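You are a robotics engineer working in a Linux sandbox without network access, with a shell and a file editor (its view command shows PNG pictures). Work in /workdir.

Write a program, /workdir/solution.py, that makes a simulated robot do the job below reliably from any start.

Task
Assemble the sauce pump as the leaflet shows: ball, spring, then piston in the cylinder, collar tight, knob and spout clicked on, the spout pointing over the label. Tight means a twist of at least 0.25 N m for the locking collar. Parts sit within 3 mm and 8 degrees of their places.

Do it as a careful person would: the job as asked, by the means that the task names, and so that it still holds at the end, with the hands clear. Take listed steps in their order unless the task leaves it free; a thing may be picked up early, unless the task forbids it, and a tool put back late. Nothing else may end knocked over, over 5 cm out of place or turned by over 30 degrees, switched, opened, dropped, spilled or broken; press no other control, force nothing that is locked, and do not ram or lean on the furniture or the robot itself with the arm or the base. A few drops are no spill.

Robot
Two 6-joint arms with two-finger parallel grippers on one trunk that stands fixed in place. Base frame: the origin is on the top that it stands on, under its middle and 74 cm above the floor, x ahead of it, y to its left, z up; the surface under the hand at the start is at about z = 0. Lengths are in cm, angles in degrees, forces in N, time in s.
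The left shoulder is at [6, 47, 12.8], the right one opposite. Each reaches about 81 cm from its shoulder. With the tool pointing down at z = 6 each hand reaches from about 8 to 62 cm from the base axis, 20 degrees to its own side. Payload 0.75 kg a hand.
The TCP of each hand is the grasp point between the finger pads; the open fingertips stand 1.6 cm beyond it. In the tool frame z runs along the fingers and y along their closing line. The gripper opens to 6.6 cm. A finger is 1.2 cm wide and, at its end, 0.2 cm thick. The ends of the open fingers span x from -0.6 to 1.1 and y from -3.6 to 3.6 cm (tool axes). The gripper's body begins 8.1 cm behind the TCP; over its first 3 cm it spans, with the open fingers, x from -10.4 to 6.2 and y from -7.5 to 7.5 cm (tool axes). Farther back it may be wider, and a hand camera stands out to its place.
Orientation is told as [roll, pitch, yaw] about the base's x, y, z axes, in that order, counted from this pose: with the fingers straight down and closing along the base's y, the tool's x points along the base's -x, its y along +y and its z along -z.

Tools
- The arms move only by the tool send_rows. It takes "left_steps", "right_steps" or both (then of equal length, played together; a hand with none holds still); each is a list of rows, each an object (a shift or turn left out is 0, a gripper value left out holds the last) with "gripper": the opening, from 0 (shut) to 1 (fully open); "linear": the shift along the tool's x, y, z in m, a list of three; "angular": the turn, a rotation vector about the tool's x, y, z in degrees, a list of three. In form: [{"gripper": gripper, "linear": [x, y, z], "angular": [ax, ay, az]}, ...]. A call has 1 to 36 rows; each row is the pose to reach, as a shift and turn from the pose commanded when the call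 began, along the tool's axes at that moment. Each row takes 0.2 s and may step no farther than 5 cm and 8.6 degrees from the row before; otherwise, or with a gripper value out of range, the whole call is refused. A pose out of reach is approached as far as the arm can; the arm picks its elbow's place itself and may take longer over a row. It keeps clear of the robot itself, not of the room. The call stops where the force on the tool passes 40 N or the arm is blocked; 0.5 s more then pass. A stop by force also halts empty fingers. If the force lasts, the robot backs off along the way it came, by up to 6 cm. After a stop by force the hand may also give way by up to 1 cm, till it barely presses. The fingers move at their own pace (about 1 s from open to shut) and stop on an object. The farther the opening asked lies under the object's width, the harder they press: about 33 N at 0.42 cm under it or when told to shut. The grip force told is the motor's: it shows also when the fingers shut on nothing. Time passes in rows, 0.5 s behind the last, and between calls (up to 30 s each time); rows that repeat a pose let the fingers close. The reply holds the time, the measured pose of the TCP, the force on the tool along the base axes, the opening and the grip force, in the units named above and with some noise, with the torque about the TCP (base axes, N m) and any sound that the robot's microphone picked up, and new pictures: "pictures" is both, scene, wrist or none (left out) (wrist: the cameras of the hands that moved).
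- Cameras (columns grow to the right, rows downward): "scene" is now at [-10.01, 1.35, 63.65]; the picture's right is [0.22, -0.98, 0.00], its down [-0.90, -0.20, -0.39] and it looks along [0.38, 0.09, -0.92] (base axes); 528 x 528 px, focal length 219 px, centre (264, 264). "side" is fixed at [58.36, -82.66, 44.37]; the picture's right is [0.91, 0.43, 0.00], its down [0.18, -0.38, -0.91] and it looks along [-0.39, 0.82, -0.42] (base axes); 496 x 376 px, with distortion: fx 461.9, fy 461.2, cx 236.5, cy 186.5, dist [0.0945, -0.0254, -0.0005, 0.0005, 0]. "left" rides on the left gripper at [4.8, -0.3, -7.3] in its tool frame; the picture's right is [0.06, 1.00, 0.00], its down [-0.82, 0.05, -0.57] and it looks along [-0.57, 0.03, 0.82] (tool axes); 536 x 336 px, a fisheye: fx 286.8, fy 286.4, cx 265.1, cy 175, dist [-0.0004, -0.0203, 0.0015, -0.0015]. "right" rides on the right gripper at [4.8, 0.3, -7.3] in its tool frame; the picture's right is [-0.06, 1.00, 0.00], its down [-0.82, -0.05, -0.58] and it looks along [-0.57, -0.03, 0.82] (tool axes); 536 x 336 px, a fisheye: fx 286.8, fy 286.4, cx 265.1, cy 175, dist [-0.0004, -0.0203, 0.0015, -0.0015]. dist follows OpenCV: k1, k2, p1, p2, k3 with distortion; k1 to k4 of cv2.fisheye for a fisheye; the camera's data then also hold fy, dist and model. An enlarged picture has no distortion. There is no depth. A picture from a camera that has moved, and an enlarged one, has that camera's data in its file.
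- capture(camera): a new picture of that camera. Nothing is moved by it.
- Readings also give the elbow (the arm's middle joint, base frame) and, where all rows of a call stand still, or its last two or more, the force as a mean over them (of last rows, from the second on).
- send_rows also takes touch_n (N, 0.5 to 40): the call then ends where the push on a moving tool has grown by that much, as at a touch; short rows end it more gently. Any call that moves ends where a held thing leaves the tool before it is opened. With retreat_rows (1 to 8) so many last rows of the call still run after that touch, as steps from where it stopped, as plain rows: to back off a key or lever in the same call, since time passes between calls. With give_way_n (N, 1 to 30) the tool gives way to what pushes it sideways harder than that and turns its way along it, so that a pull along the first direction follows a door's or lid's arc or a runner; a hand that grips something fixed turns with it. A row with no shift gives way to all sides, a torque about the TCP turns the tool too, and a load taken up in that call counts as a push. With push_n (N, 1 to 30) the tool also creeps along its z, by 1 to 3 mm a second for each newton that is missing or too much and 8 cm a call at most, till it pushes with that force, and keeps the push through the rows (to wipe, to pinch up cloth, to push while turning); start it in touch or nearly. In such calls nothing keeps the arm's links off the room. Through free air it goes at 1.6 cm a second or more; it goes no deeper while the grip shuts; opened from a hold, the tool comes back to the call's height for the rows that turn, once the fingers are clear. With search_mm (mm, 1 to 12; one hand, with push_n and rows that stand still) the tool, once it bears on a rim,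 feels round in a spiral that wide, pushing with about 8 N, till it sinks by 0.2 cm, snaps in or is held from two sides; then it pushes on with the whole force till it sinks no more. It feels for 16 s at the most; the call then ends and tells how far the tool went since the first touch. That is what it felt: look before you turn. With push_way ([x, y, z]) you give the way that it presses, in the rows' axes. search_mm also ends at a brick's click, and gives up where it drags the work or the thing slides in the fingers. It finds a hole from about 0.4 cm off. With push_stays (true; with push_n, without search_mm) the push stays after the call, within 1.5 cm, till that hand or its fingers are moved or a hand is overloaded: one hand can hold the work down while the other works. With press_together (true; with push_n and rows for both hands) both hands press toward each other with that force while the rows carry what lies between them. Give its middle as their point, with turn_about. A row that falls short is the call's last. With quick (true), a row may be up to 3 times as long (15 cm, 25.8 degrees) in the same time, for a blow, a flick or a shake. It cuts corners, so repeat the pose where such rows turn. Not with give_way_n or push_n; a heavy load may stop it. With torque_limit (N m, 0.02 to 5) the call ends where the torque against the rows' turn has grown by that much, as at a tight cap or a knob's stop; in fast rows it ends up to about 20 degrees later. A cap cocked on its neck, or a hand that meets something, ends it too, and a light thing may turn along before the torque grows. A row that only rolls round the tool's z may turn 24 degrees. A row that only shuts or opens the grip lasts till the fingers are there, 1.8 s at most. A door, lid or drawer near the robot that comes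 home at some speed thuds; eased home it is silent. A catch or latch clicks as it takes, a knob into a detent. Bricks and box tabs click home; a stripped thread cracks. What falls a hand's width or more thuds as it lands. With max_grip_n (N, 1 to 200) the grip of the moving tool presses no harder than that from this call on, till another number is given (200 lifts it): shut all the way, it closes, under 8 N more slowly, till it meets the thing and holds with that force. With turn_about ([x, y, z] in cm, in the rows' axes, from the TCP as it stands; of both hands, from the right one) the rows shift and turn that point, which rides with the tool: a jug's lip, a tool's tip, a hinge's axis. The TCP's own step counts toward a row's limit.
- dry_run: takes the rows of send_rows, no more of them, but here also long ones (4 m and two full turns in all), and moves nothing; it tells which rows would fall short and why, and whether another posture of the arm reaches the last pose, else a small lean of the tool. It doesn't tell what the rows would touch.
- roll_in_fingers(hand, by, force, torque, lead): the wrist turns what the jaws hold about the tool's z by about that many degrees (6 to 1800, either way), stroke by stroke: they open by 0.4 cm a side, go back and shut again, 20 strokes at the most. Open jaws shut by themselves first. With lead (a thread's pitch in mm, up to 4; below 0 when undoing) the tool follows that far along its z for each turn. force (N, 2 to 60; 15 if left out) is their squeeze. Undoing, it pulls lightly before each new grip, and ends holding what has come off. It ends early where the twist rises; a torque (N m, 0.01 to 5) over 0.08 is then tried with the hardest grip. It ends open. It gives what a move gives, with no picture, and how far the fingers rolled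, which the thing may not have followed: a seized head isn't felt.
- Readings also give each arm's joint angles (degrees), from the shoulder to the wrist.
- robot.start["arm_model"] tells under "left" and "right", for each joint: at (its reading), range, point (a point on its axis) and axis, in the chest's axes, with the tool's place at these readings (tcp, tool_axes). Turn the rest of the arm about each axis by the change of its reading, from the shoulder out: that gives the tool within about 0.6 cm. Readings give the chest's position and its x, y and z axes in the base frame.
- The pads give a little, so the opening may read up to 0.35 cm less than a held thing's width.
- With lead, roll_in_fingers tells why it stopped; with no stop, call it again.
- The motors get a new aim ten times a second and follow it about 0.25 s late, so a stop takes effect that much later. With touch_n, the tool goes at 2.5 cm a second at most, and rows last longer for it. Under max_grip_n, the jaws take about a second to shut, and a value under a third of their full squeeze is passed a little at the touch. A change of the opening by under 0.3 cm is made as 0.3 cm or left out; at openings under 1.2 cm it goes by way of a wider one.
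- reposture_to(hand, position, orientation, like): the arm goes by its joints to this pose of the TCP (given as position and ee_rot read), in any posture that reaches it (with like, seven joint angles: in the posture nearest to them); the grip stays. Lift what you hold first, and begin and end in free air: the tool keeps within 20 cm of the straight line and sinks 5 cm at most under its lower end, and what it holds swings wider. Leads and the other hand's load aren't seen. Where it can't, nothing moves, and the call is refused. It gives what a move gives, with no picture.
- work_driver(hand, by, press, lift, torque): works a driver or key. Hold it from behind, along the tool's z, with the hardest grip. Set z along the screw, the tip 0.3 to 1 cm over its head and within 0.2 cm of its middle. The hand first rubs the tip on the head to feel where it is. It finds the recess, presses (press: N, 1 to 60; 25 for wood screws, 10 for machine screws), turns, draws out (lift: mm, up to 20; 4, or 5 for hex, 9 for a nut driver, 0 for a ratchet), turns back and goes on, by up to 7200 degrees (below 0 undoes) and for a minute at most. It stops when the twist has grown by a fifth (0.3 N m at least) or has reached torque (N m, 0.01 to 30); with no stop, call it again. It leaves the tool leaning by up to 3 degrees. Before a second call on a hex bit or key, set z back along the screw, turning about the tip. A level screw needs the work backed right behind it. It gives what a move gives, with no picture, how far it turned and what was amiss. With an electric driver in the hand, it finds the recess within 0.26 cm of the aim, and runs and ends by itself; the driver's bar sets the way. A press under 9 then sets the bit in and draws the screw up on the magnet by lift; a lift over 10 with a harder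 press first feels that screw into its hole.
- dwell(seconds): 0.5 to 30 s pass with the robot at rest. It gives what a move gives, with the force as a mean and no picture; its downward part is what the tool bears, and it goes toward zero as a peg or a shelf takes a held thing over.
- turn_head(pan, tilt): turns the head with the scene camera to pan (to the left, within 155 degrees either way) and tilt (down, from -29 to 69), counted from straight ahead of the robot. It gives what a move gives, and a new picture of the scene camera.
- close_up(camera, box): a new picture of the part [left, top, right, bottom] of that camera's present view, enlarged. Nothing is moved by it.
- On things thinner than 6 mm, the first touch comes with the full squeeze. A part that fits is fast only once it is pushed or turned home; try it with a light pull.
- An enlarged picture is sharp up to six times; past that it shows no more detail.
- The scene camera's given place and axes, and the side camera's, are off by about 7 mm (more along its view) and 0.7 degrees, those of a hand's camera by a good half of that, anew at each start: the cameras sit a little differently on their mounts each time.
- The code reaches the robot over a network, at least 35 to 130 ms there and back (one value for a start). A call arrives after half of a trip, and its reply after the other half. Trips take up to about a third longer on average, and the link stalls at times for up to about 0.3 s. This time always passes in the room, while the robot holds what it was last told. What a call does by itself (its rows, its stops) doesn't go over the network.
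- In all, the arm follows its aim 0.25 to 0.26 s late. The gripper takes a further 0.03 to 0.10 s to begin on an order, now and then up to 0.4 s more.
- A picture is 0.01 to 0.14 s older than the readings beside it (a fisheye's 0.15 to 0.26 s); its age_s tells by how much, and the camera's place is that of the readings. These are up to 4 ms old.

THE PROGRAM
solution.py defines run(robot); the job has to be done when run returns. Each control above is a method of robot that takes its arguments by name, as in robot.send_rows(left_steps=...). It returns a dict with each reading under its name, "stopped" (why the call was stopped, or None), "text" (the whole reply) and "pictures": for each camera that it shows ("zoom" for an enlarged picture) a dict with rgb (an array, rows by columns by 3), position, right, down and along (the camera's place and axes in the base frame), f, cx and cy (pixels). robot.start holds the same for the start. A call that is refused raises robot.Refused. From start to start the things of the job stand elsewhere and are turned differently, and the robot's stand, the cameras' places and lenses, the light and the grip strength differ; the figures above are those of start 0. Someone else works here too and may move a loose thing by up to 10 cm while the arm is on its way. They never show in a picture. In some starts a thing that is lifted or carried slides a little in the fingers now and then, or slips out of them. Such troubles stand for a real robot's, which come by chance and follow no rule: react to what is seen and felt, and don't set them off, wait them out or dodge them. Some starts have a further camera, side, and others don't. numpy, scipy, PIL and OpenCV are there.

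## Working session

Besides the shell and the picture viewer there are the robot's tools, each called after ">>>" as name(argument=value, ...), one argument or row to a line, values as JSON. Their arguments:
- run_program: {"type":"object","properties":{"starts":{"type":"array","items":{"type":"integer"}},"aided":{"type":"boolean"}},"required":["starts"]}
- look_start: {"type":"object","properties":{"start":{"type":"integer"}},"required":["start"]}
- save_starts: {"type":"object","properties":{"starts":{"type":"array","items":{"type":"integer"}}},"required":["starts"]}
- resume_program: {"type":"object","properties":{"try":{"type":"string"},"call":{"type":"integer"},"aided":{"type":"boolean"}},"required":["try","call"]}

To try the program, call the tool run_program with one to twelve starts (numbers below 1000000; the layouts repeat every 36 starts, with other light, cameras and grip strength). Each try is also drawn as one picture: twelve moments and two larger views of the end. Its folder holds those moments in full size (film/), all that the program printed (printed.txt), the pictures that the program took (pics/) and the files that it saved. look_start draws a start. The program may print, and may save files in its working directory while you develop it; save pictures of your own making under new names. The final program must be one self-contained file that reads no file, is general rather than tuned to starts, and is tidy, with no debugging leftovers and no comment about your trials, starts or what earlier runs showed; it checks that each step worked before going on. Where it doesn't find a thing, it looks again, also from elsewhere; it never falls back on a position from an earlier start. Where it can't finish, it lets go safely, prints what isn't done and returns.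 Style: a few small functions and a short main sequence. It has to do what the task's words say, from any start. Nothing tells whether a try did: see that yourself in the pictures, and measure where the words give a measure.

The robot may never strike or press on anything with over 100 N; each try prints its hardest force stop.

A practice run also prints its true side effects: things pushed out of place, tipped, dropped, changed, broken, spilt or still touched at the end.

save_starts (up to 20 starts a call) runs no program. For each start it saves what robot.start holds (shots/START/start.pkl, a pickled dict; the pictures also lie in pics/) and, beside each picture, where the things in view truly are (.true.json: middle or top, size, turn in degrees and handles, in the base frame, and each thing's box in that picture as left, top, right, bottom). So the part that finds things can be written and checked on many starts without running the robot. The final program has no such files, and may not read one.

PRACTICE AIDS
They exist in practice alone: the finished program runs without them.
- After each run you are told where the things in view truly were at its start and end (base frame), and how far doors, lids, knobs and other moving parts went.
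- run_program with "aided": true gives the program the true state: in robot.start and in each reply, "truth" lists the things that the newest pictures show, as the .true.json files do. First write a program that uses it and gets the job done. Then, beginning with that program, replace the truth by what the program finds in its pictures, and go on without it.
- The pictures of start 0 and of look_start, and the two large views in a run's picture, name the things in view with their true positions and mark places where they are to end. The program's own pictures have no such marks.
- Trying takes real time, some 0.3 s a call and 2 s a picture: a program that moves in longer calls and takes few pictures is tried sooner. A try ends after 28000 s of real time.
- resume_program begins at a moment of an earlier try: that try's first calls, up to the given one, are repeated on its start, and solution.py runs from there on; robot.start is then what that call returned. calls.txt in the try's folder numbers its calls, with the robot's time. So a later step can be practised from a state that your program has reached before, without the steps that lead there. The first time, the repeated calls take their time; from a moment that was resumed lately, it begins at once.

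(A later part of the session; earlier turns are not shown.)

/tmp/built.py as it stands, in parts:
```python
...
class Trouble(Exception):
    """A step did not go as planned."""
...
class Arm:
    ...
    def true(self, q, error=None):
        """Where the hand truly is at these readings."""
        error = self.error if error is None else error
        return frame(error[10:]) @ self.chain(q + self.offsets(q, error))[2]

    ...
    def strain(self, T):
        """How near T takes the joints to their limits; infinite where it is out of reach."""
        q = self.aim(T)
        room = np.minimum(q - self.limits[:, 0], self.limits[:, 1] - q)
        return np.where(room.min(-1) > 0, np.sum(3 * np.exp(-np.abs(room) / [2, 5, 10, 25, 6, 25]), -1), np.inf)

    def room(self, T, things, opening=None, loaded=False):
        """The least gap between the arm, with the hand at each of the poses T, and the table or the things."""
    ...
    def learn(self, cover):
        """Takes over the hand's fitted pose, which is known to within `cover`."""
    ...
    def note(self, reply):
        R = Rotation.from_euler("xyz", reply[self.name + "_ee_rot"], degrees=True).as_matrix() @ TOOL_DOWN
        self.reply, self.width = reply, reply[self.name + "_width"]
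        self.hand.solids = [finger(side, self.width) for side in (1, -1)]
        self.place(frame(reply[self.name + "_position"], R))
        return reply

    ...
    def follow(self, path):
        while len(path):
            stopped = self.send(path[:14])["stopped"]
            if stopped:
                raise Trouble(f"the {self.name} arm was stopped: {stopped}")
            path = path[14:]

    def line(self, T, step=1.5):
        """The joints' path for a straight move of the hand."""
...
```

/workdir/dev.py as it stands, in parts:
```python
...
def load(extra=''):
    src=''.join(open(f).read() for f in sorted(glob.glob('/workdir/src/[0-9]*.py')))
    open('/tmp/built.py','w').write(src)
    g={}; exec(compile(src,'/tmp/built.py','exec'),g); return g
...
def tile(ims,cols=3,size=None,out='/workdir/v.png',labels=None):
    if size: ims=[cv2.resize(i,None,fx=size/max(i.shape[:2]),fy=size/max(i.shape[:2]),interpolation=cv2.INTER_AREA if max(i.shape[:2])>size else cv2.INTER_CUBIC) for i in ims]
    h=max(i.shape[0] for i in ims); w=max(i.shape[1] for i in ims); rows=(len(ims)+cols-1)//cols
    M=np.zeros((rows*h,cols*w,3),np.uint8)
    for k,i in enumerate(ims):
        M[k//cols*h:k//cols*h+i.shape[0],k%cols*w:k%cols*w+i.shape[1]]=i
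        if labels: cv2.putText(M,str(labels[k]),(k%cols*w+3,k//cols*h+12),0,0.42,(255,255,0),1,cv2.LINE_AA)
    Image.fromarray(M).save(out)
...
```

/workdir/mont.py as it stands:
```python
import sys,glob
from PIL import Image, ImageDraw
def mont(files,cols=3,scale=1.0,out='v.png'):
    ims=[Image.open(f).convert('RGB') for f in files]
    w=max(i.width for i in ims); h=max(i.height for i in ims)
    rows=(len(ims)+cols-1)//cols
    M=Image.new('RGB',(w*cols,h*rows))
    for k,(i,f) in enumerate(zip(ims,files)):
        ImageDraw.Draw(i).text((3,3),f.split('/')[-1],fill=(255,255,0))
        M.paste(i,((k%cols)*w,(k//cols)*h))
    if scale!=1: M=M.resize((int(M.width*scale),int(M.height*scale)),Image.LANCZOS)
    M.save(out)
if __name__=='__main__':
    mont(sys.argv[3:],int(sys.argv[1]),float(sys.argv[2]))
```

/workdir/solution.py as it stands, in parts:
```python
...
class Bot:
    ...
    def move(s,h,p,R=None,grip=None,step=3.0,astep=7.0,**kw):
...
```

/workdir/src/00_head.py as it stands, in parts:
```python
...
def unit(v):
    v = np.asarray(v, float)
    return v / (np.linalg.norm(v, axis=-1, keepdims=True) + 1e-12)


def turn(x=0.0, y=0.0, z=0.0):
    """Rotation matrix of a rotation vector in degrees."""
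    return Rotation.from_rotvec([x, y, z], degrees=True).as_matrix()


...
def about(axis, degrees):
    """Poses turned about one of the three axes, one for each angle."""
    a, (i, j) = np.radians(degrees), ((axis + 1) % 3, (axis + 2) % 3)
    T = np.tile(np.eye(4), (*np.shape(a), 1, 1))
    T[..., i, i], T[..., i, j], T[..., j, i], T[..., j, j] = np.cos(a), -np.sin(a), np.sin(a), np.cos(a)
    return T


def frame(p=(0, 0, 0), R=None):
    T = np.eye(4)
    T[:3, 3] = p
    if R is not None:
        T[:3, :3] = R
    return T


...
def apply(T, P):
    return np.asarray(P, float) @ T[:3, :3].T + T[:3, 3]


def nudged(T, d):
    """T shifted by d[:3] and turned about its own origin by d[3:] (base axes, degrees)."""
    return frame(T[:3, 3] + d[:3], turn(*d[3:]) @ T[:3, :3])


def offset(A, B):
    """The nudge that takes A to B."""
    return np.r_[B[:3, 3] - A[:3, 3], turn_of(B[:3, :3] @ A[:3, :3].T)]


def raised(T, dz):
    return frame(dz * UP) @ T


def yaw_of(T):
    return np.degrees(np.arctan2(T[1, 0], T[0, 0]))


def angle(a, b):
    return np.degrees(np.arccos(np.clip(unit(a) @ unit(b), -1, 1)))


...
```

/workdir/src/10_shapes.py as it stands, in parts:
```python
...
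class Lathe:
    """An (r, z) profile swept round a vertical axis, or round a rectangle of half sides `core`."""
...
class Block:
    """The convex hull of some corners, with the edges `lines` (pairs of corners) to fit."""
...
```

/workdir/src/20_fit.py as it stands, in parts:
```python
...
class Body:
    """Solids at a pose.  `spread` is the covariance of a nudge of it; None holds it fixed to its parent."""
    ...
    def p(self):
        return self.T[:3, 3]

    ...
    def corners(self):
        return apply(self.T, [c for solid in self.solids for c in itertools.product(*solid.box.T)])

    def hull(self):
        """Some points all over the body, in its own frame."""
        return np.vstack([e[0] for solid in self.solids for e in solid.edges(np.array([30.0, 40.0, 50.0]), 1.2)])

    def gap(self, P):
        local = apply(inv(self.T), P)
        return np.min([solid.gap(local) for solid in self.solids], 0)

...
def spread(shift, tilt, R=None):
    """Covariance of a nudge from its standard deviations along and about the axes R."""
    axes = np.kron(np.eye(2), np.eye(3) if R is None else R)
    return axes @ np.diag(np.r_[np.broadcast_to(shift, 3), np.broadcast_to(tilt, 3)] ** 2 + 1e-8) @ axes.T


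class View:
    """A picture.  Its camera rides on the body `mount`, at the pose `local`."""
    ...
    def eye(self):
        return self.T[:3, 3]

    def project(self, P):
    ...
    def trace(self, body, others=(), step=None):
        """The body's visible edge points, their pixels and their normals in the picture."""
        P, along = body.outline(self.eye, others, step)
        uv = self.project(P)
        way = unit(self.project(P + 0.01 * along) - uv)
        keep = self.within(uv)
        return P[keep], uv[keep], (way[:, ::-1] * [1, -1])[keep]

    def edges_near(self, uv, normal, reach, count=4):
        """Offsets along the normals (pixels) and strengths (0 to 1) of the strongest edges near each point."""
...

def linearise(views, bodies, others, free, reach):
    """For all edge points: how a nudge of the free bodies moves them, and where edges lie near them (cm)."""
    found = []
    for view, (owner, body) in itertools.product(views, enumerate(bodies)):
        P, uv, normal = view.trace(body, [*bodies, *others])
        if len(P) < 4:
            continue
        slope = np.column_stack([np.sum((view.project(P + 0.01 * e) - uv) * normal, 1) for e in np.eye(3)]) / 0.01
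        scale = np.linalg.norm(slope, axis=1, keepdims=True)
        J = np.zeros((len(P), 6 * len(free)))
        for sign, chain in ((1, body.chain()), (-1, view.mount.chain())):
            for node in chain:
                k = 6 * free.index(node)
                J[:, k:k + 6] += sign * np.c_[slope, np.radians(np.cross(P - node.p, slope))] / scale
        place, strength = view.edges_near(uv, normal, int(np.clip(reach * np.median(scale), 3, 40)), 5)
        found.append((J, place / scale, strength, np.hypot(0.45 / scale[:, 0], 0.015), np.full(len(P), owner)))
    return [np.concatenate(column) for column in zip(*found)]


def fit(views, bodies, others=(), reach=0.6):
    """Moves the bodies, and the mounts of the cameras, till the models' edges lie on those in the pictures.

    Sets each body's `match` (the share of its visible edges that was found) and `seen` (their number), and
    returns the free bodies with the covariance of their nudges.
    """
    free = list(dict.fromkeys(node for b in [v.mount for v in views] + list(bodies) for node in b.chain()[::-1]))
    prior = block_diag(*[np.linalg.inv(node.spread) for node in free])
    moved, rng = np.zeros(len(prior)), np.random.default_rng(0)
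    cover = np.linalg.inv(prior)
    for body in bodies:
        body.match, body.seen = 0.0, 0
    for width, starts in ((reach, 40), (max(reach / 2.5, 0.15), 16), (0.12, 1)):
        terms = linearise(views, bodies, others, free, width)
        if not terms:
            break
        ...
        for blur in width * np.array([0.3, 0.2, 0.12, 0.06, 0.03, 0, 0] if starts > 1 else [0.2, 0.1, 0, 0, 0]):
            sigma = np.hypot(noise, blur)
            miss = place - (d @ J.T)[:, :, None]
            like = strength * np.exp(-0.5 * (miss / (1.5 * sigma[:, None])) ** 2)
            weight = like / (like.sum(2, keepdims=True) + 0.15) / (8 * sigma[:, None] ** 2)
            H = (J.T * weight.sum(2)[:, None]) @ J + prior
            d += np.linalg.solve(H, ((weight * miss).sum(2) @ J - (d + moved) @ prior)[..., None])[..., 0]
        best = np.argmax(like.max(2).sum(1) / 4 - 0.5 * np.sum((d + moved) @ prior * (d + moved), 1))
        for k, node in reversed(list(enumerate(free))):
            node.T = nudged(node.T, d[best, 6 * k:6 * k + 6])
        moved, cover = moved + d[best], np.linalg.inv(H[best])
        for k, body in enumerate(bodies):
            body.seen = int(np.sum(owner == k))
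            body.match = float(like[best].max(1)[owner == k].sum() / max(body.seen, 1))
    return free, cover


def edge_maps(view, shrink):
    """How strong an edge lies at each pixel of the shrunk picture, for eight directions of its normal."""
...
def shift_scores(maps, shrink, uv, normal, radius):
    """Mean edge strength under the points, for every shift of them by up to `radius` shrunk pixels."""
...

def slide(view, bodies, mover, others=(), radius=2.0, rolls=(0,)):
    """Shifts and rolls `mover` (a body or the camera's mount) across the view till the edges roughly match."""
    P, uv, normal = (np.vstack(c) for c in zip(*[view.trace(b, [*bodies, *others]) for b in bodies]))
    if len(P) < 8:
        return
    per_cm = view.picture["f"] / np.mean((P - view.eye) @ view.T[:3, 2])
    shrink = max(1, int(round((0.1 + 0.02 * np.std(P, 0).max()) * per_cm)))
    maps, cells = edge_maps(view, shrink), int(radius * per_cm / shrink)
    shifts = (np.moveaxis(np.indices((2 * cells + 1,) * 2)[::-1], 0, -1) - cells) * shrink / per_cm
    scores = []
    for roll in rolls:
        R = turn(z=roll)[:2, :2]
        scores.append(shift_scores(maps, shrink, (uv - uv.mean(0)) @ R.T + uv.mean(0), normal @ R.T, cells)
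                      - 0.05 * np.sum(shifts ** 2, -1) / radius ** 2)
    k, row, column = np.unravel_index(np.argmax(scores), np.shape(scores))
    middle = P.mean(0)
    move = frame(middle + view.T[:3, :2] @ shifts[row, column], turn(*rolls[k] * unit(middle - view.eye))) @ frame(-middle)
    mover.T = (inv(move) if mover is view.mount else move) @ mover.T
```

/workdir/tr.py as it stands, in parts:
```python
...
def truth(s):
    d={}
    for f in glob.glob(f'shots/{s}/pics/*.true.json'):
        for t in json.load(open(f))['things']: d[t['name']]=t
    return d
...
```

View /workdir/v.png

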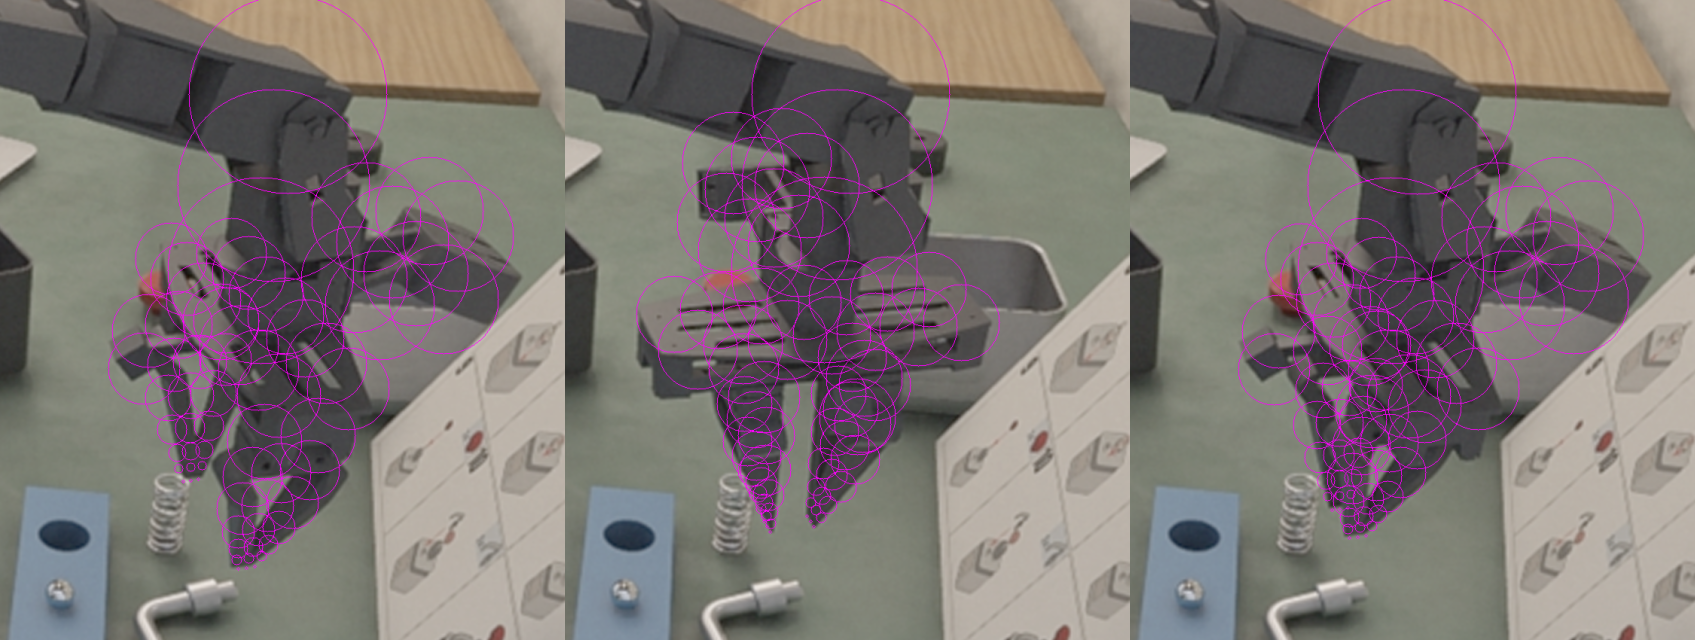

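```bash
cd /workdir; python3 - <<'E'
s=open('/workdir/src/20_fit.py').read()
a=s.index('def linearise('); b=s.index('def fit(')
s=s[:a]+'''def free_nodes(views, bodies):
    return list(dict.fromkeys(node for b in [v.mount for v in views] + list(bodies) for node in b.chain()[::-1]))


def nudge_all(free, d):
    for k, node in reversed(list(enumerate(free))):
        node.T = nudged(node.T, d[6 * k:6 * k + 6])


def motion(view, body, others, free):
    """The body's edge pixels and normals, how a nudge of the free bodies moves them (pixels), and the pixels per cm."""
    P, uv, normal = view.trace(body, others)
    slope = np.column_stack([np.sum((view.project(P + 0.01 * e) - uv) * normal, 1) for e in np.eye(3)]) / 0.01
    J = np.zeros((len(P), 6 * len(free)))
    for sign, chain in ((1, body.chain()), (-1, view.mount.chain())):
        for node in chain:
            k = 6 * free.index(node)
            J[:, k:k + 6] += sign * np.c_[slope, np.radians(np.cross(P - node.p, slope))]
    return uv, normal, J, np.linalg.norm(slope, axis=1, keepdims=True)


def linearise(views, bodies, others, free, reach):
    """For all edge points: how a nudge of the free bodies moves them, and where edges lie near them (cm)."""
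    found = []
    for view, (owner, body) in itertools.product(views, enumerate(bodies)):
        uv, normal, J, scale = motion(view, body, [*bodies, *others], free)
        if len(uv) > 3:
            place, strength = view.edges_near(uv, normal, int(np.clip(reach * np.median(scale), 3, 40)), 5)
            found.append((J / scale, place / scale, strength, np.hypot(0.45 / scale[:, 0], 0.015), np.full(len(uv), owner)))
    return [np.concatenate(column) for column in zip(*found)]


'''+s[b:]
s=s.replace('''    free = list(dict.fromkeys(node for b in [v.mount for v in views] + list(bodies) for node in b.chain()[::-1]))
    prior''','''    free = free_nodes(views, bodies)
    prior''')
s=s.replace('''        for k, node in reversed(list(enumerate(free))):
            node.T = nudged(node.T, d[best, 6 * k:6 * k + 6])
        moved,''','''        nudge_all(free, d[best])
        moved,''')
a=s.index('def slide(')
s=s[:a]+'''def slide(view, bodies, others=()):
    """Brings the bodies roughly onto their edges, by the likeliest nudge that shifts and rolls them in the picture."""
    free = free_nodes([view], bodies)
    uv, normal, J, scale = (np.vstack(c) for c in zip(*[motion(view, b, [*bodies, *others], free) for b in bodies]))
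    if len(uv) < 12:
        return
    arms, cover = uv - uv.mean(0), block_diag(*[node.spread for node in free])
    plain = np.c_[normal, np.radians(arms[:, 0] * normal[:, 1] - arms[:, 1] * normal[:, 0])]
    A = np.linalg.solve(plain.T @ plain + 0.1 * np.eye(3), plain.T @ J)
    doubt = A @ cover @ A.T + 0.01 * np.eye(3)
    shrink = max(1, int(round(0.1 * np.median(scale) + 0.02 * arms.std(0).max())))
    maps, cells = edge_maps(view, shrink), int(3 * np.sqrt(doubt.diagonal()[:2].max()) / shrink) + 1
    v, u = (np.indices((2 * cells + 1,) * 2) - cells) * shrink
    count, best = int(min(np.sqrt(doubt[2, 2]), 8)), (-1, None)
    for roll in 2.5 * np.arange(-count, count + 1):
        R, moves = turn(z=roll)[:2, :2], np.stack([u, v, roll + 0 * u], -1).reshape(-1, 3)
        scores = shift_scores(maps, shrink, arms @ R.T + uv.mean(0), normal @ R.T, cells).ravel()
        scores -= 0.006 * np.sum(moves @ np.linalg.inv(doubt) * moves, 1)
        best = max(best, (scores.max(), moves[scores.argmax()]), key=lambda pair: pair[0])
    nudge_all(free, cover @ A.T @ np.linalg.solve(doubt, best[1]))
'''
open('/workdir/src/20_fit.py','w').write(s)
E
cat > src/40_look.py <<'E'

# ---------------------------------------------------------------- looking with the hands

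ON_TABLE = spread([0.25, 0.25, 0.04], [0.2, 0.2, 1.5])
SIGHT = unit([-0.34, 0, 0.94])
FOUND = 0.25


class Bench:
    """The robot, and what it knows of the things before it."""

    def __init__(self, robot):
        self.robot, self.arms, self.things = robot, [Arm(robot, name) for name in ("left", "right")], {}
        self.fixtures = [Body("post", [Lathe([(0, 0), (5.5, 0), (5.5, 70), (0, 70)])], frame((-5, 0, 0)))]
        self.fixtures += [Body("foot", [Lathe([(0, 0), (8.5, 0), (8.5, 15), (0, 15)])], frame(arm.shoulder * [1, 1, 0])) for arm in self.arms]

    def __getitem__(self, name):
        return self.things[name]

    def around(self, *but):
        return [thing for thing in (*self.things.values(), *self.fixtures) if thing not in but]

    def park(self, arm):
        arm.travel(arm.true(np.array([25.0 * arm.side, -10, 95, 0, 95, 0])), self.around())

    def travel(self, arm, T):
        for other in self.arms:
            if other is not arm and other.side * other.q[0] < 15:
                self.park(other)
        arm.travel(T, self.around())


def look(bench, arm, *groups, margin=1.0):
    """Fits the hand and the groups of bodies to a new picture.  Nothing changes unless each group's first body is found."""
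    bodies = [body for group in groups for body in group]
    P = np.vstack([apply(group[0].T, group[0].hull()) for group in groups])
    view = arm.view(np.vstack([P + margin * way for way in (*np.eye(3), *-np.eye(3))]))
    others = [arm.hand] + [thing for thing in bench.things.values() if thing.gap(P).min() < 12]
    arm.hand.spread = arm.doubt()
    before = [(node, node.local) for node in free_nodes([view], bodies)]
    for group in groups:
        slide(view, group, others)
    free, cover = fit([view], bodies, others)
    if all(group[0].match > FOUND and group[0].seen > 12 for group in groups):
        arm.learn(cover[:6, :6])
        return view
    for node, local in before:
        node.local = local
    return None


def look_at_fingers(arm):
    """Finds how the camera sits on the hand."""
    lens = Body("lens", [], np.eye(4), spread(0.3, 0.02))
    fingers = Body("fingers", arm.hand.solids, np.eye(4), step=0.15)
    view = View(arm.lens, lens, arm.mount)
    slide(view, [fingers])
    fit([view], [fingers], reach=0.3)
    if fingers.match > FOUND:
        arm.lens_shift = lens.p


def postures(azimuths, tilts, leans=(0,)):
    """Turns of a hand that points down: about the vertical, about its closing line, and sideways."""
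    a, t, s = np.array(list(itertools.product(azimuths, tilts, leans)), float).T
    return about(2, a) @ frame(R=TOOL_DOWN) @ about(1, t) @ about(0, s)


def cheapest(cost, extra):
    """The index with the least `cost + extra(indices)` and that sum; `extra` is only asked where it matters."""
    order, best = np.argsort(cost), (None, np.inf)
    for k in range(0, len(order), 40):
        some = order[k:k + 40]
        if not cost[some[0]] < best[1]:
            break
        total = cost[some] + extra(some)
        best = min(best, (some[total.argmin()], total.min()), key=lambda pair: pair[1])
    return best


def viewpoint(bench, arm, target, side=UP, distance=25):
    """A pose from which the hand's camera sees the point `target`, as nearly as may be from that side, and its cost."""
    T = frame(target) @ postures(range(0, 360, 15), range(-70, 41, 10), (-30, -15, 0, 15, 30)) @ frame(-arm.mount[:3, 3] - distance * SIGHT)
    cost = arm.strain(T) + 30 * (1 + T[:, :3, :3] @ SIGHT @ unit(side))
    k, cost = cheapest(cost, lambda some: np.where(arm.room(T[some], bench.around(), loaded=True) > 4, 0, np.inf))
    return None if k is None else T[k], cost


def get_bearings(bench, arm):
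    """Teaches the arm where it truly is, by looks at the large things."""
    marks = [bench[name] for name in ("lid", "jar", "stand", "rack") if name in bench.things]
    marks.sort(key=lambda mark: np.linalg.norm(mark.p - arm.shoulder))
    count = 0
    for mark in marks:
        T = viewpoint(bench, arm, mark.corners().mean(0))[0]
        if T is not None and count < 3:
            bench.travel(arm, T)
            count += bool(look(bench, arm, [mark], margin=3))
    if not count:
        raise Trouble(f"the {arm.name} hand's camera recognises nothing")
E
cat > src/60_steps.py <<'E'

# ---------------------------------------------------------------- handling the parts

ANY_WAY, TILTS = range(0, 360, 15), range(-80, 81, 10)


def grips(point, width, opening, depth, azimuths=ANY_WAY, tilts=TILTS):
    """Ways to take a part: the pads meet it at `point`, `depth` behind the fingertips."""
    return [(G, width, opening) for G in frame(point) @ postures(azimuths, tilts) @ frame((-0.2, 0, depth - 1.6))]


GRIPS = {
    "jar": [g for point, azimuth in (((4.87, 0), 90), ((-4.87, 0), 90), ((0, 6.67), 0), ((0, -6.67), 0))
            for g in grips((*point, 7.9), 0.25, 2.6, 0.8, (azimuth, azimuth + 180), range(-40, 41, 10))],
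    "lid": grips((*NECK, 2.2), 3.74, 5.8, 0.8, tilts=range(-50, 51, 10)),
    "cylinder": grips((0, 0, 10.25), 3.6, 5.6, 0.55),
    "ball": grips((0, 0, 0.8), 1.6, 3.2, 0.35),
    "spring": grips((0, 0, 4.0), 1.94, 3.8, 0.6),
    "piston": grips((0, 0, 6.8), 0.98, 3.4, 0.9),
    "collar": grips((0, 0, 1.6), 5.0, 6.6, 0.9),
    "knob": grips((0, 0, 1.8), 4.0, 6.0, 0.8),
}
FORCES = {"spring": 10, "ball": 15}

# part: its host, its place in the host's frame when let go, how high above that it starts to enter, its possible turns
SEATS = {
    "jar": ("stand", (0, 0, 1.9), 6.6, (0, 180)),
    "lid": ("jar", (0, 0, 8.0), 0.6, (0,)),
    "cylinder": ("lid", (*NECK, -6.5), 9.6, ANY_WAY),
    "ball": ("cylinder", (0, 0, 10.65), 0.2, ANY_WAY),
    "spring": ("cylinder", (0, 0, 7.7), 3.1, ANY_WAY),
    "piston": ("cylinder", (0, 0, 6.8), 4.0, ANY_WAY),
    "collar": ("piston", (0, 0, 2.0), 3.4, ANY_WAY),
    "knob": ("piston", (0, 0, 6.8), 1.0, ANY_WAY),
}


def crowding(room, least):
    return np.where(room > least, 4 * np.exp(least - np.maximum(room, least)), np.inf)


def back(distance):
    return frame((0, 0, -distance))


def seats(bench, name):
    """The poses that the part may have in its place."""
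    host, place, entry, turns = SEATS[name]
    return frame(apply(bench[host].T, place)) @ about(2, yaw_of(bench["stand"].T) + np.array(turns, float))


def plan(bench, part, goals, entry):
    """The arm and the grip with which the part is best taken to one of the goals."""
    G, widths, openings = (np.array(column) for column in zip(*GRIPS[part.name]))
    best = (np.inf, None, None)
    for arm in bench.arms:
        T, ends = part.T @ G, goals[None] @ G[:, None]
        taking = np.maximum.reduce([arm.strain(T), arm.strain(T @ back(6)), arm.strain(raised(T, 5))])
        taking += 4 * (1 + T[:, 2, 2]) + 2 * np.maximum(T[:, 2, 0], 0) + 40 * T[:, 2, 1] ** 2
        for opening in set(openings):
            some = np.isfinite(taking) & (openings == opening)
            if some.any():
                taking[some] += crowding(np.minimum(*[arm.room(T[some] @ back(d), bench.around(part), opening) for d in (0, 2.5)]), 0.15)
        cost = (taking[:, None] + np.maximum(arm.strain(ends), arm.strain(raised(ends, entry + 2.5))) + 4 * (1 + ends[..., 2, 2])).ravel()
        k, cost = cheapest(cost, lambda some: crowding(arm.room(ends.reshape(-1, 4, 4)[some], bench.around(part), widths.max()), -0.1))
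        if cost < best[0]:
            best = (cost, arm, GRIPS[part.name][k // len(goals)])
    return best[1:]


def pick(bench, arm, part, grip):
    G, width, opening = grip
    bench.travel(arm, part.T @ G @ back(6))
    arm.grip(opening)
    part.spread = ON_TABLE + spread([0.6, 0.6, 0], 0)
    if not look(bench, arm, [part], margin=2):
        raise Trouble(f"the {part.name} is not where it was")
    part.spread = ON_TABLE
    arm.move(part.T @ G @ back(2.8), 0.2)
    if not look(bench, arm, [part]):
        raise Trouble(f"the {part.name} is not where it was")
    arm.move(part.T @ G @ back(1.2), 0.15, 2)
    arm.move(part.T @ G, 0.08, 6)
    if abs(arm.grip(0, FORCES.get(part.name, 200)) - width + 0.15) > 0.35:
        raise Trouble(f"the fingers missed the {part.name}")
    T = part.T
    part.parent, arm.load = arm.hand, part
    part.T = T
    arm.move(raised(arm.hand.T, 4))


def held(arm):
    """The held part, as a group to look at."""
    arm.load.spread = spread([0.15, 0.08, 0.15], [1, 3, 1], arm.hand.T[:3, :3])
    return [arm.load]


def sink(arm, T, press=0.8):
    """Lowers the hand to T, or till it is commanded `press` below what stops it.  Returns how far it stays above T."""
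    lost, left = 0.0, arm.hand.p[2] - T[2, 3]
    while left > 0.1 and lost < press:
        step = np.clip(left / 3, 0.3, 1.0)
        arm.follow(arm.line(raised(T, left - step)))
        was, left = left, arm.hand.p[2] - T[2, 3]
        lost = max(lost + step - (was - left), 0)
    return left


def release(bench, arm, opening, host):
    part = arm.load
    arm.grip(opening)
    T, part.parent, arm.load = part.T, host, None
    part.T, part.spread = T, spread(0.05, 0.4)


def insert(bench, arm, part, opening):
    host, place, entry, turns = SEATS[part.name]
    goals = seats(bench, part.name) @ inv(part.local)
    cost = np.maximum(arm.strain(goals), arm.strain(raised(goals, entry + 2.5)))
    k = cheapest(cost, lambda some: crowding(arm.room(goals[some], bench.around(), arm.width), -0.2))[0]
    if k is None:
        raise Trouble(f"the {part.name} sits badly in the fingers")

    def goal(height):
        return raised(seats(bench, part.name)[k], height) @ inv(part.local)

    pump = [bench[host]] + [b for b in bench[host].chain() if b is not bench[host]]
    across = unit(np.cross(goal(0)[:3, 1], UP))
    across *= -np.sign(across @ goal(0)[:3, 0])
    bench.travel(arm, frame(2.5 * across) @ goal(entry + 2.5))
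    if not look(bench, arm, pump, held(arm)):
        raise Trouble(f"the {part.name} or the {host} is not to be seen")
    arm.move(goal(entry + 2.0), 0.2)
    arm.move(goal(entry + 1.0), 0.1)
    look(bench, arm, held(arm) + pump)
    arm.move(goal(entry + 0.5), 0.05, 5, part.local[:3, 3])
    left = sink(arm, goal(entry - 0.5))
    print("entered", left)
    left = sink(arm, goal(0))
    print("seated", left)
    release(bench, arm, opening, bench[host])
    arm.move(arm.hand.T @ back(5))
E
cat > exp/dbg.py <<'E'

import pickle, time, os, sys, traceback
np.set_printoptions(precision=2,suppress=True,linewidth=170)
TN={'sauce pump stand':'stand','sauce jar':'jar','pump lid':'lid','pump cylinder':'cylinder','valve ball':'ball','pump spring':'spring','pump piston':'piston','locking collar':'collar','plunger knob':'knob','pump spout':'spout','leaflet':'leaflet'}
class Spy:
    def __init__(s,robot): s.r=robot; s.start=robot.start; s.Refused=robot.Refused; s.truth={}; s.n=0; s.pics=0; s.eat(robot.start); s.last=robot.start
    def eat(s,r):
        for t in r.get('truth') or []:
            if t['name'] in TN: s.truth[TN[t['name']]]=t
    def __getattr__(s,k):
        f=getattr(s.r,k)
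        def g(**kw):
            r=f(**kw); s.n+=1; s.pics+=len(r.get('pictures') or {})
            if r.get('pictures'): s.eat(r)
            if 'clock' in r: s.last=r
            odd={a:b for a,b in r.items() if not(a.startswith(('left','right','chest','head')) or a in('text','clock','truth','pictures','arm_model')) and b is not None}
            if odd: print('   !',s.n,k,odd)
            return r
        return g
HALF=dict(stand=4.25,jar=4.3,lid=1.55,cylinder=5.4,ball=0.8,spring=2.4,piston=3.9,collar=1.4,knob=1.35)
def centre(b): return apply(b.T,(0,-2.9,3.25) if b.name=='spout' else (0,0,HALF.get(b.name,0)))
LOOKS=[]
_look=look; _fit=fit; LAST={}
def fit(views,bodies,others=(),reach=0.6):
    r=_fit(views,bodies,others,reach)
    LAST['fit']=(views,bodies,[v.trace(b,[*bodies,*others])[1] for v in views[:1] for b in bodies]); return r
def snapshot(arm):
    return dict(q=arm.q.copy(),error=arm.error.copy(),cover=arm.cover.copy())
def look(bench,arm,*groups,**kw):
    h0=arm.hand.T.copy(); t0=time.process_time(); bodies=[b for g in groups for b in g]
    r=_look(bench,arm,*groups,**kw); k=len(LOOKS); LOOKS.append(1)
    views,bs,U=LAST['fit']; im=views[0].rgb.copy()
    for j,uv in enumerate(U):
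        for u in uv: cv2.circle(im,tuple(np.rint(u*16).astype(int).tolist()),8,[(255,0,255),(255,255,0),(0,255,255),(255,128,0)][j%4],-1,cv2.LINE_AA,4)
    cv2.imwrite(f'look{k:03d}.jpg',im[...,::-1],[1,90])
    tr=bench.robot.truth
    print(f' look{k} #{bench.robot.n} {arm.name[0]} {"ok" if r else "FAIL"} hand{offset(h0,arm.hand.T)} {time.process_time()-t0:.1f}s',' '.join(f'{b.name}:{b.match:.2f}/{b.seen}'+(f'{centre(b)-tr[b.name]["centre"]} t{angle(b.T[:3,2],UP):.0f}/{tr[b.name]["tilt"]}' if b.name in tr else '') for b in bodies))
    return r
def from_truth(bench):
    for n,t in bench.robot.truth.items():
        c=np.array(t['centre'],float)
        if n=='leaflet': bench.fixtures.append(Body(n,[Block([(x,y,z) for x in(-21,21) for y,z in((-9.7,0),(9.7,0),(4.5,26.5),(9.7,26.5))])],frame(c*[1,1,0],turn(z=t['yaw'])))); continue
        if n=='spout': R=turn(z=t['yaw']+180)@turn(y=-t['tilt']); T=frame(c-R@[0,-2.9,3.25],R)
        else: T=frame(c-HALF[n]*UP,turn(z=t['yaw']))
        bench.things[n]=Body(n,MODELS[n],T,ON_TABLE,step=0.25 if n in('stand','jar','lid') else 0.15)
        if n=='ball': bench.things['rack']=Body('rack',MODELS['rack'],frame(c*[1,1,0],turn(z=-90)),ON_TABLE,step=0.3)
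def save(bench,tag):
    r=bench.robot; bench.robot=None
    for a in bench.arms: a.robot=None
    pickle.dump(strip(bench),open(f'ck_{tag}.pkl','wb')); bench.robot=r
    for a in bench.arms: a.robot=r
    print('== checkpoint',tag,'call',r.n,'pics',r.pics,'clock',r.last['clock'],'cpu',round(time.process_time()))
def strip(bench):
    nm=lambda b: None if b is None else next((a.name for a in bench.arms if a.hand is b),b.name)
    return dict(things={n:(b.local,b.spread,nm(b.parent),b.step) for n,b in bench.things.items()},fixtures=[(b.name,b.T) for b in bench.fixtures],
      arms=[dict(error=a.error,cover=a.cover,way=a.way,lens_shift=a.lens_shift,lens=a.lens,mount=a.mount,shoulder=a.shoulder,links=a.links,load=nm(a.load),limits=a.limits) for a in bench.arms],start=START.get('s'))
START={}
def restore(robot,path):
    d=pickle.load(open(path,'rb')); now=robot.start; robot.start=d['start']; START['s']=d['start']; bench=Bench(robot)
    for n,(T,sp,par,step) in d['things'].items(): bench.things[n]=Body(n,MODELS[n],T,sp,step=step)
    look_up={**bench.things,**{a.name:a.hand for a in bench.arms},None:None}
    for n,(T,sp,par,step) in d['things'].items(): bench[n].parent=look_up[par]
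    for n,T in d['fixtures']:
        if n=='leaflet': bench.fixtures.append(Body(n,[Block([(x,y,z) for x in(-21,21) for y,z in((-9.7,0),(9.7,0),(4.5,26.5),(9.7,26.5))])],T))
    for a,s in zip(bench.arms,d['arms']): a.__dict__.update(s); a.load=look_up[s['load']]; a.q=None; a.note(now)
    return bench
_send=Arm.send; VERB=[False]
def send(self,path,**o):
    T=self.true(path[-1]); r=_send(self,path,**o)
    if VERB[0]: print(f'    #{self.robot.n} rows{len(path)} miss{offset(T,self.hand.T)} z{self.hand.p[2]:.2f} F{r[self.name+"_ft_force"]} w{self.width}')
    return r
Arm.send=send
E
cat > exp/m1.py <<'E'
def run(robot):
    robot=Spy(robot); START['s']=robot.start
    bench=Bench(robot)
    for a in bench.arms: look_at_fingers(a); print(a.name,a.lens_shift)
    for a in bench.arms: bench.park(a)
    robot.turn_head(pan=0,tilt=60); from_truth(bench)
    for a in bench.arms: get_bearings(bench,a); print(a.error)
    save(bench,'cal')
    for n in ('jar','lid','cylinder','ball','spring','piston'):
        part=bench[n]; t0=time.process_time()
        arm,grip=plan(bench,part,seats(bench,n),SEATS[n][2]); print('==',n,arm.name,'tilt',angle(grip[0][:3,2],-UP),grip[0][2,0].round(2),arm.aim(part.T@grip[0]),time.process_time()-t0)
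        VERB[0]=True
        pick(bench,arm,part,grip); print('width',arm.width); insert(bench,arm,part,grip[2])
        look(bench,arm,[part]+part.chain()[1:]); print('truth',{k:(v['centre'],v['yaw'],v['tilt']) for k,v in robot.truth.items() if k in(n,'stand')})
        save(bench,n)
E
cat > mk.sh <<'E'
#!/bin/bash
cd /workdir; cat src/[0-9]*.py exp/dbg.py "$@" > solution.py; python3 -m py_compile solution.py
E
chmod +x mk.sh; ./mk.sh exp/m1.py
```

```text
(no output)
```

>>> run_program(
  starts=[7],
  aided=true,
)

```text
start 7: the program crashed; ended at 106 s after 53 calls; force stops 0; side effects: pump jar is still touched; picture: runs/013_start7/film.png
truly, at the start (base frame, cm): sauce pump stand middle [20.3, -3.0, 4.3], turned 60.0 degrees; sauce jar middle [43.8, 1.8, 4.3], turned -148.0 degrees; pump lid middle [26.3, 29.4, 1.6], turned -68.0 degrees; pump cylinder middle [14.6, -20.0, 5.4], turned 53.0 degrees; valve ball middle [28.5, -28.0, 2.8], turned -90.0 degrees; pump spring middle [38.3, -16.6, 2.4], turned -155.0 degrees; pump piston middle [41.8, -21.2, 3.9], turned 18.0 degrees; locking collar middle [24.3, 11.0, 1.4], turned -166.0 degrees; plunger knob middle [34.3, 17.0, 1.4], turned -161.0 degrees; pump spout middle [20.5, -31.6, 0.9], turned -20.0 degrees; leaflet middle [58.8, -31.1, 13.3], turned -89.0 degrees
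truly, at the end (base frame, cm): sauce pump stand middle [20.3, -3.0, 4.3], turned 60.0 degrees; sauce jar middle [21.8, -1.1, 15.1], turned -121.0 degrees; pump lid middle [26.3, 29.4, 1.6], turned -68.0 degrees; pump cylinder middle [14.6, -20.0, 5.4], turned 53.0 degrees; valve ball middle [28.5, -28.0, 2.8], turned -90.0 degrees; pump spring middle [38.3, -16.6, 2.4], turned -155.0 degrees; pump piston middle [41.8, -21.2, 3.9], turned 18.0 degrees; locking collar middle [24.3, 11.0, 1.4], turned -166.0 degrees; plunger knob middle [34.3, 17.0, 1.4], turned -161.0 degrees; pump spout middle [20.5, -31.6, 0.9], turned -20.0 degrees; tined rotor middle [31.0, 85.5, 6.1], turned -90.0 degrees; leaflet middle [58.8, -31.1, 13.3], turned -89.0 degrees
81.3 cpu 1
== jar right tilt 20.000000000314866 -0.34 [48.44 52.16 46.38 -7.98 64.23 15.48] 0.027068880000000073
    #34 rows14 miss[ 0.12  0.03  0.02  0.39  0.09 -0.78] z15.82 F[4.5, 4.4, 6.0] w6.6
    #35 rows7 miss[ 0.05  0.09  0.28  0.11 -0.17  0.11] z14.64 F[1.8, 1.1, 5.3] w6.6
   ! 37 capture {'taken': ''}
 look6 #37 r ok hand[-0.   -0.11 -0.47 -0.53  0.14  0.22] 0.1s jar:0.32/276[0.07 0.02 0.01] t0/0
    #38 rows2 miss[-0.03 -0.06  0.27  0.09  0.08  0.2 ] z11.64 F[3.3, 3.0, 4.9] w2.6
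   ! 39 capture {'taken': ''}
 look7 #39 r ok hand[-0.04  0.01  0.08  0.02 -0.06  0.02] 0.1s jar:0.38/244[ 0.12  0.05 -0.02] t0/0
    #40 rows2 miss[-0.13 -0.02 -0.07  0.23  0.19 -0.28] z9.77 F[-10.2, -10.6, -0.8] w2.6
    #41 rows1 miss[-0.12 -0.05 -0.35 -0.36  0.36  0.07] z8.35 F[-14.8, -15.5, -2.1] w2.6
    #42 rows1 miss[ 0.17  0.   -0.08 -0.26 -0.44  0.14] z8.62 F[-8.7, -9.7, -3.8] w2.6
    #43 rows1 miss[ 0.03  0.14 -0.08  0.22  0.03  0.06] z8.63 F[0.7, 1.9, -1.6] w2.6
    #44 rows1 miss[-0.01  0.03 -0.18  0.02  0.16 -0.37] z8.52 F[12.4, 15.3, 1.9] w2.6
    #45 rows1 miss[-0.04  0.   -0.22 -0.17  0.24  0.2 ] z8.48 F[13.0, 16.3, 1.9] w2.6
    #46 rows1 miss[ 0.01 -0.04 -0.24 -0.11  0.18 -0.2 ] z8.46 F[14.9, 17.0, 1.5] w2.6
    #48 rows3 miss[-0.07 -0.05 -1.19 -0.66  0.76  0.15] z11.27 F[-1.3, -0.9, -8.7] w0.15
    #49 rows1 miss[-0.04 -0.11  0.06 -0.2   0.1   0.17] z12.52 F[-1.8, -1.3, -8.9] w0.15
width 0.15
    #50 rows14 miss[-0.03  0.01  0.55 -0.08 -0.7   0.01] z22.16 F[11.5, 17.4, 6.1] w0.15
    #51 rows14 miss[-0.43 -0.12  1.03  1.23 -1.26  0.09] z23.04 F[-2.9, -5.2, -2.0] w0.15
    #52 rows1 miss[ 0.17 -0.12 -0.23  0.07 -0.08 -0.12] z19.29 F[-7.0, -12.5, -5.6] w0.15
   ! 53 capture {'taken': ''}
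 look8 #53 r FAIL hand[-0.01  0.07  0.02 -0.    0.    0.  ] 0.1s stand:0.00/0[ 0.06 -0.24 -0.  ] t0/0 jar:0.44/180[-0.01 -0.01  0.03] t0/1
Traceback (most recent call last):
  File "solution.py", line 1039, in run
    pick(bench,arm,part,grip); print('width',arm.width); insert(bench,arm,part,grip[2])
                                                         ~~~~~~^^^^^^^^^^^^^^^^^^^^^^^^
  File "solution.py", line 944, in insert
    raise Trouble(f"the {part.name} or the {host} is not to be seen")
<run_path>.Trouble: the jar or the stand is not to be seen
```

```bash
cd /workdir; head -22 runs/013_start7/printed.txt; python3 mont.py 3 1 runs/013_start7/look*.jpg
```

```text
left [-0.17  0.11  0.32]
right [-0.09 -0.12  0.15]
   ! 11 close_up {'1.92 times; it has an f, cx and cy of its own': ''}
 look0 #11 l ok hand[-0.08  0.03 -0.13 -0.91 -0.91  1.45] 0.1s lid:0.84/258[ 0.03 -0.02  0.  ] t0/0
   ! 15 close_up {'1.52 times; it has an f, cx and cy of its own': ''}
 look1 #15 l ok hand[-0.18  0.02  0.19 -0.09 -0.18 -0.35] 0.1s stand:0.32/358[ 0.05 -0.08 -0.  ] t0/0
   ! 17 close_up {'1.51 times; it has an f, cx and cy of its own': ''}
 look2 #17 l ok hand[-0.13 -0.45 -0.06  0.27  0.61 -0.37] 0.1s jar:0.49/348[0.06 0.26 0.01] t0/0
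[-0.52 -0.51  0.26 -0.57 -0.72 -1.2  -0.18  0.1  -0.06  0.24  0.06  0.23 -0.3 ]
   ! 26 capture {'taken': ''}
 look3 #26 r ok hand[-0.25 -0.09 -0.34  2.06 -0.26 -2.52] 0.1s rack:0.59/280
   ! 30 close_up {'1.83 times; it has an f, cx and cy of its own': ''}
 look4 #30 r ok hand[-0.09  0.29 -0.04 -0.03 -0.03 -0.51] 0.1s stand:0.28/369[ 0.06 -0.24 -0.  ] t0/0
   ! 33 close_up {'1.48 times; it has an f, cx and cy of its own': ''}
 look5 #33 r ok hand[-0.25  0.19  0.3   0.36 -0.33  0.08] 0.1s jar:0.32/329[ 0.13  0.17 -0.01] t0/0
[-0.27 -0.2   0.18  1.82 -1.51  2.4  -0.35  0.13 -0.05 -0.19 -0.17 -0.31 -0.1 ]
== checkpoint cal call 33 pics 7 clock 81.3 cpu 1
== jar right tilt 20.000000000314866 -0.34 [48.44 52.16 46.38 -7.98 64.23 15.48] 0.027068880000000073
    #34 rows14 miss[ 0.12  0.03  0.02  0.39  0.09 -0.78] z15.82 F[4.5, 4.4, 6.0] w6.6
    #35 rows7 miss[ 0.05  0.09  0.28  0.11 -0.17  0.11] z14.64 F[1.8, 1.1, 5.3] w6.6
   ! 37 capture {'taken': ''}
 look6 #37 r ok hand[-0.   -0.11 -0.47 -0.53  0.14  0.22] 0.1s jar:0.32/276[0.07 0.02 0.01] t0/0
```

View /workdir/v.png

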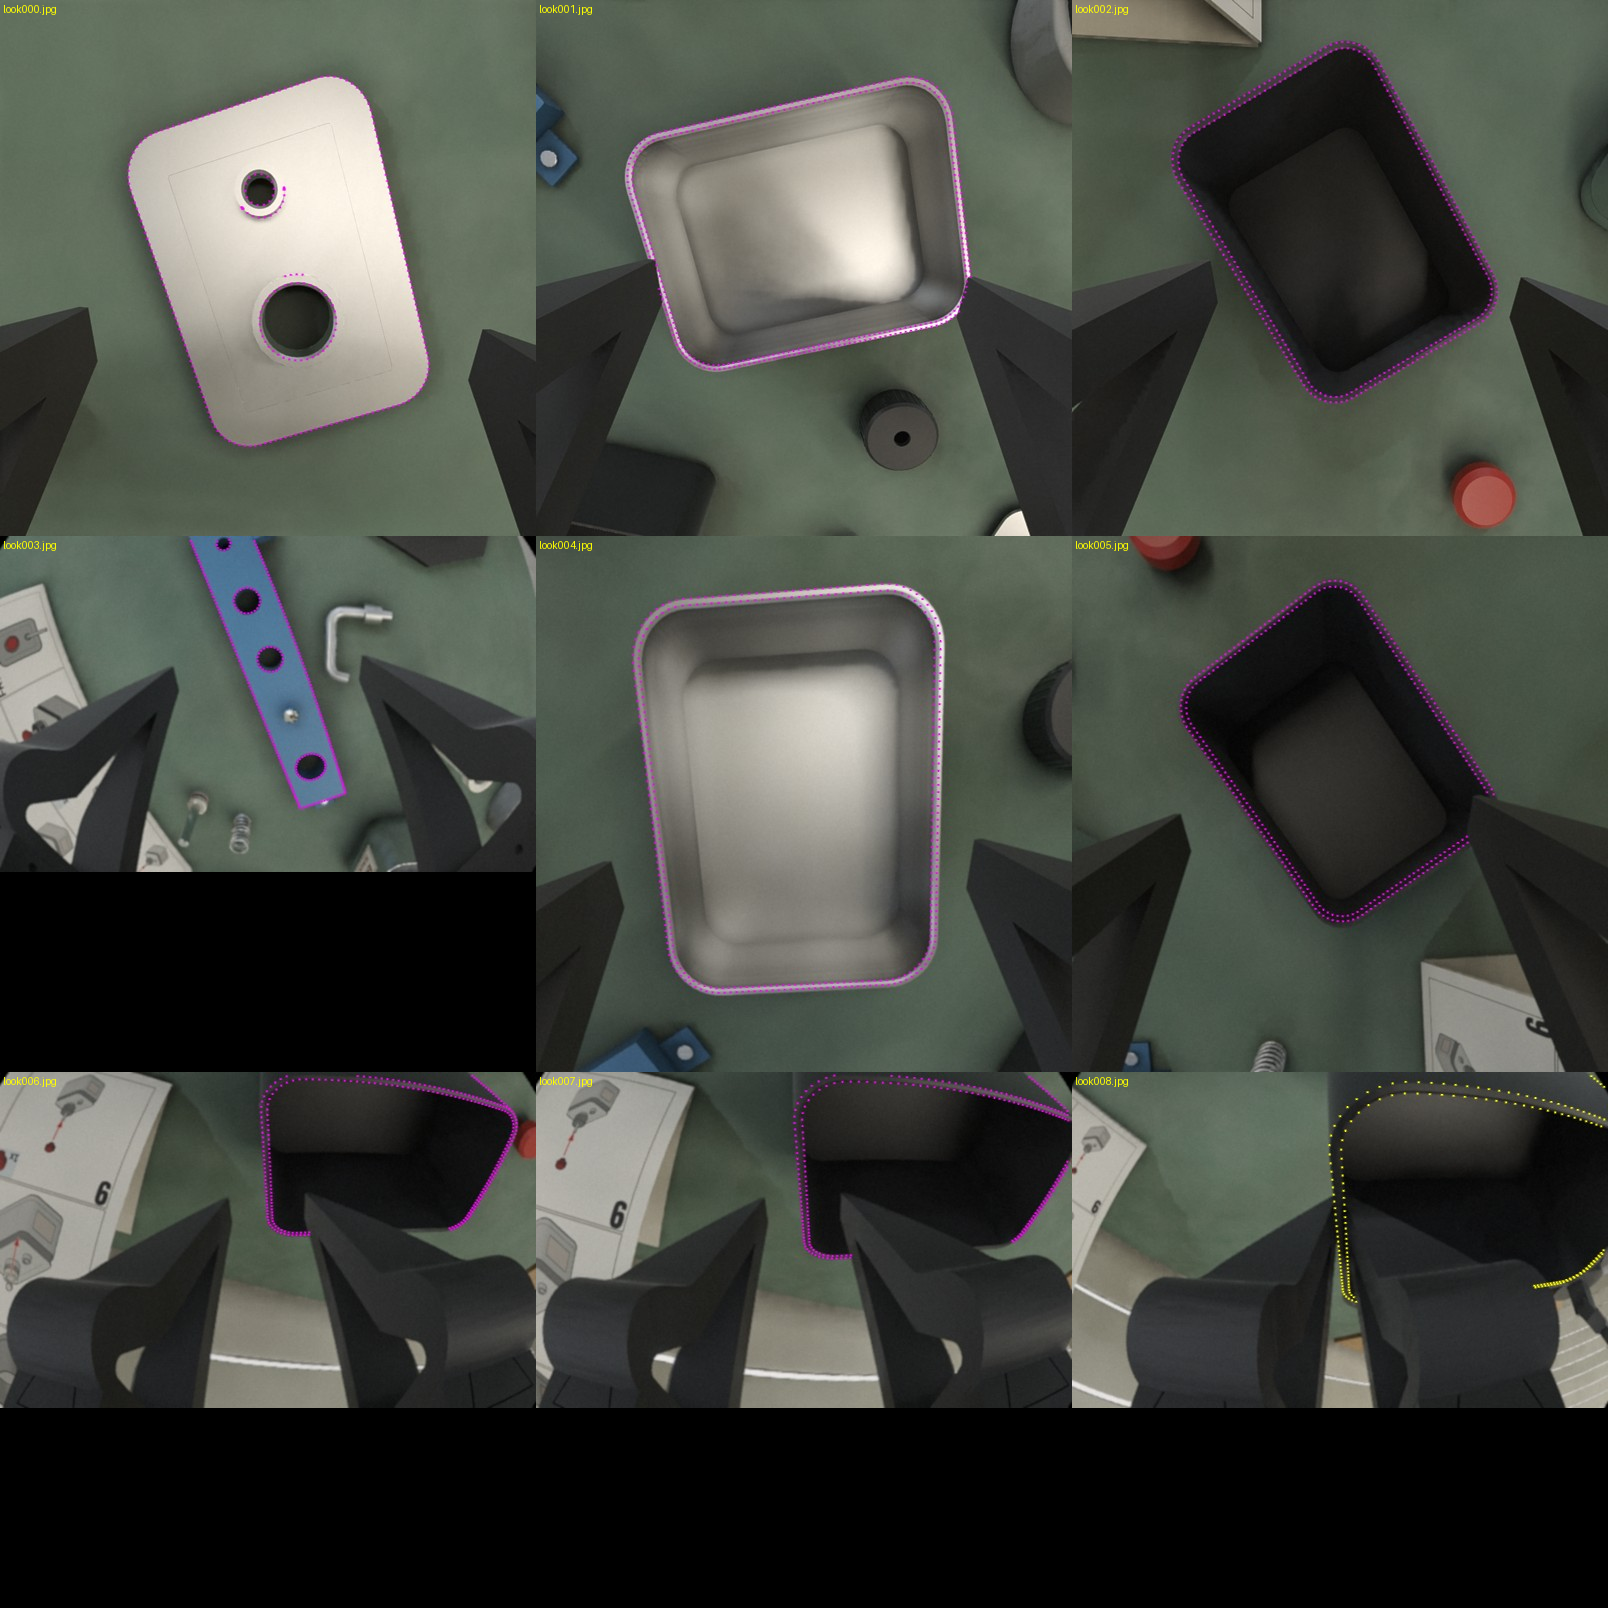

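```bash
cd /workdir; ls runs/013_start7/pics | head -30; python3 - <<'E'
from dev import *
import glob
fs=sorted(glob.glob('runs/013_start7/pics/*zoom*.png'))
ims=[]
for f,bx in ((fs[1],(80,110,210,240)),(fs[3],(310,35,440,165)),(fs[3],(120,350,250,480)),(fs[2],(220,25,350,155)),(fs[4],(200,30,330,160)),(fs[0],(230,250,360,380))):
    im=np.array(Image.open(f).convert('RGB'))[bx[1]:bx[3],bx[0]:bx[2]]
    ims.append(cv2.resize(np.clip((im/255.)**0.75*255,0,255).astype(np.uint8),None,fx=4,fy=4,interpolation=cv2.INTER_CUBIC))
tile(ims,3)
E
```

```text
000_left.json
000_left.png
000_right.json
000_right.png
000_scene.json
000_scene.png
000_side.json
000_side.png
011_scene.json
011_scene.png
015_zoom.json
015_zoom.png
020_zoom.json
020_zoom.png
023_zoom.json
023_zoom.png
035_right.json
035_right.png
041_zoom.json
041_zoom.png
045_zoom.json
045_zoom.png
050_right.json
050_right.png
052_right.json
052_right.png
069_right.json
069_right.png
```

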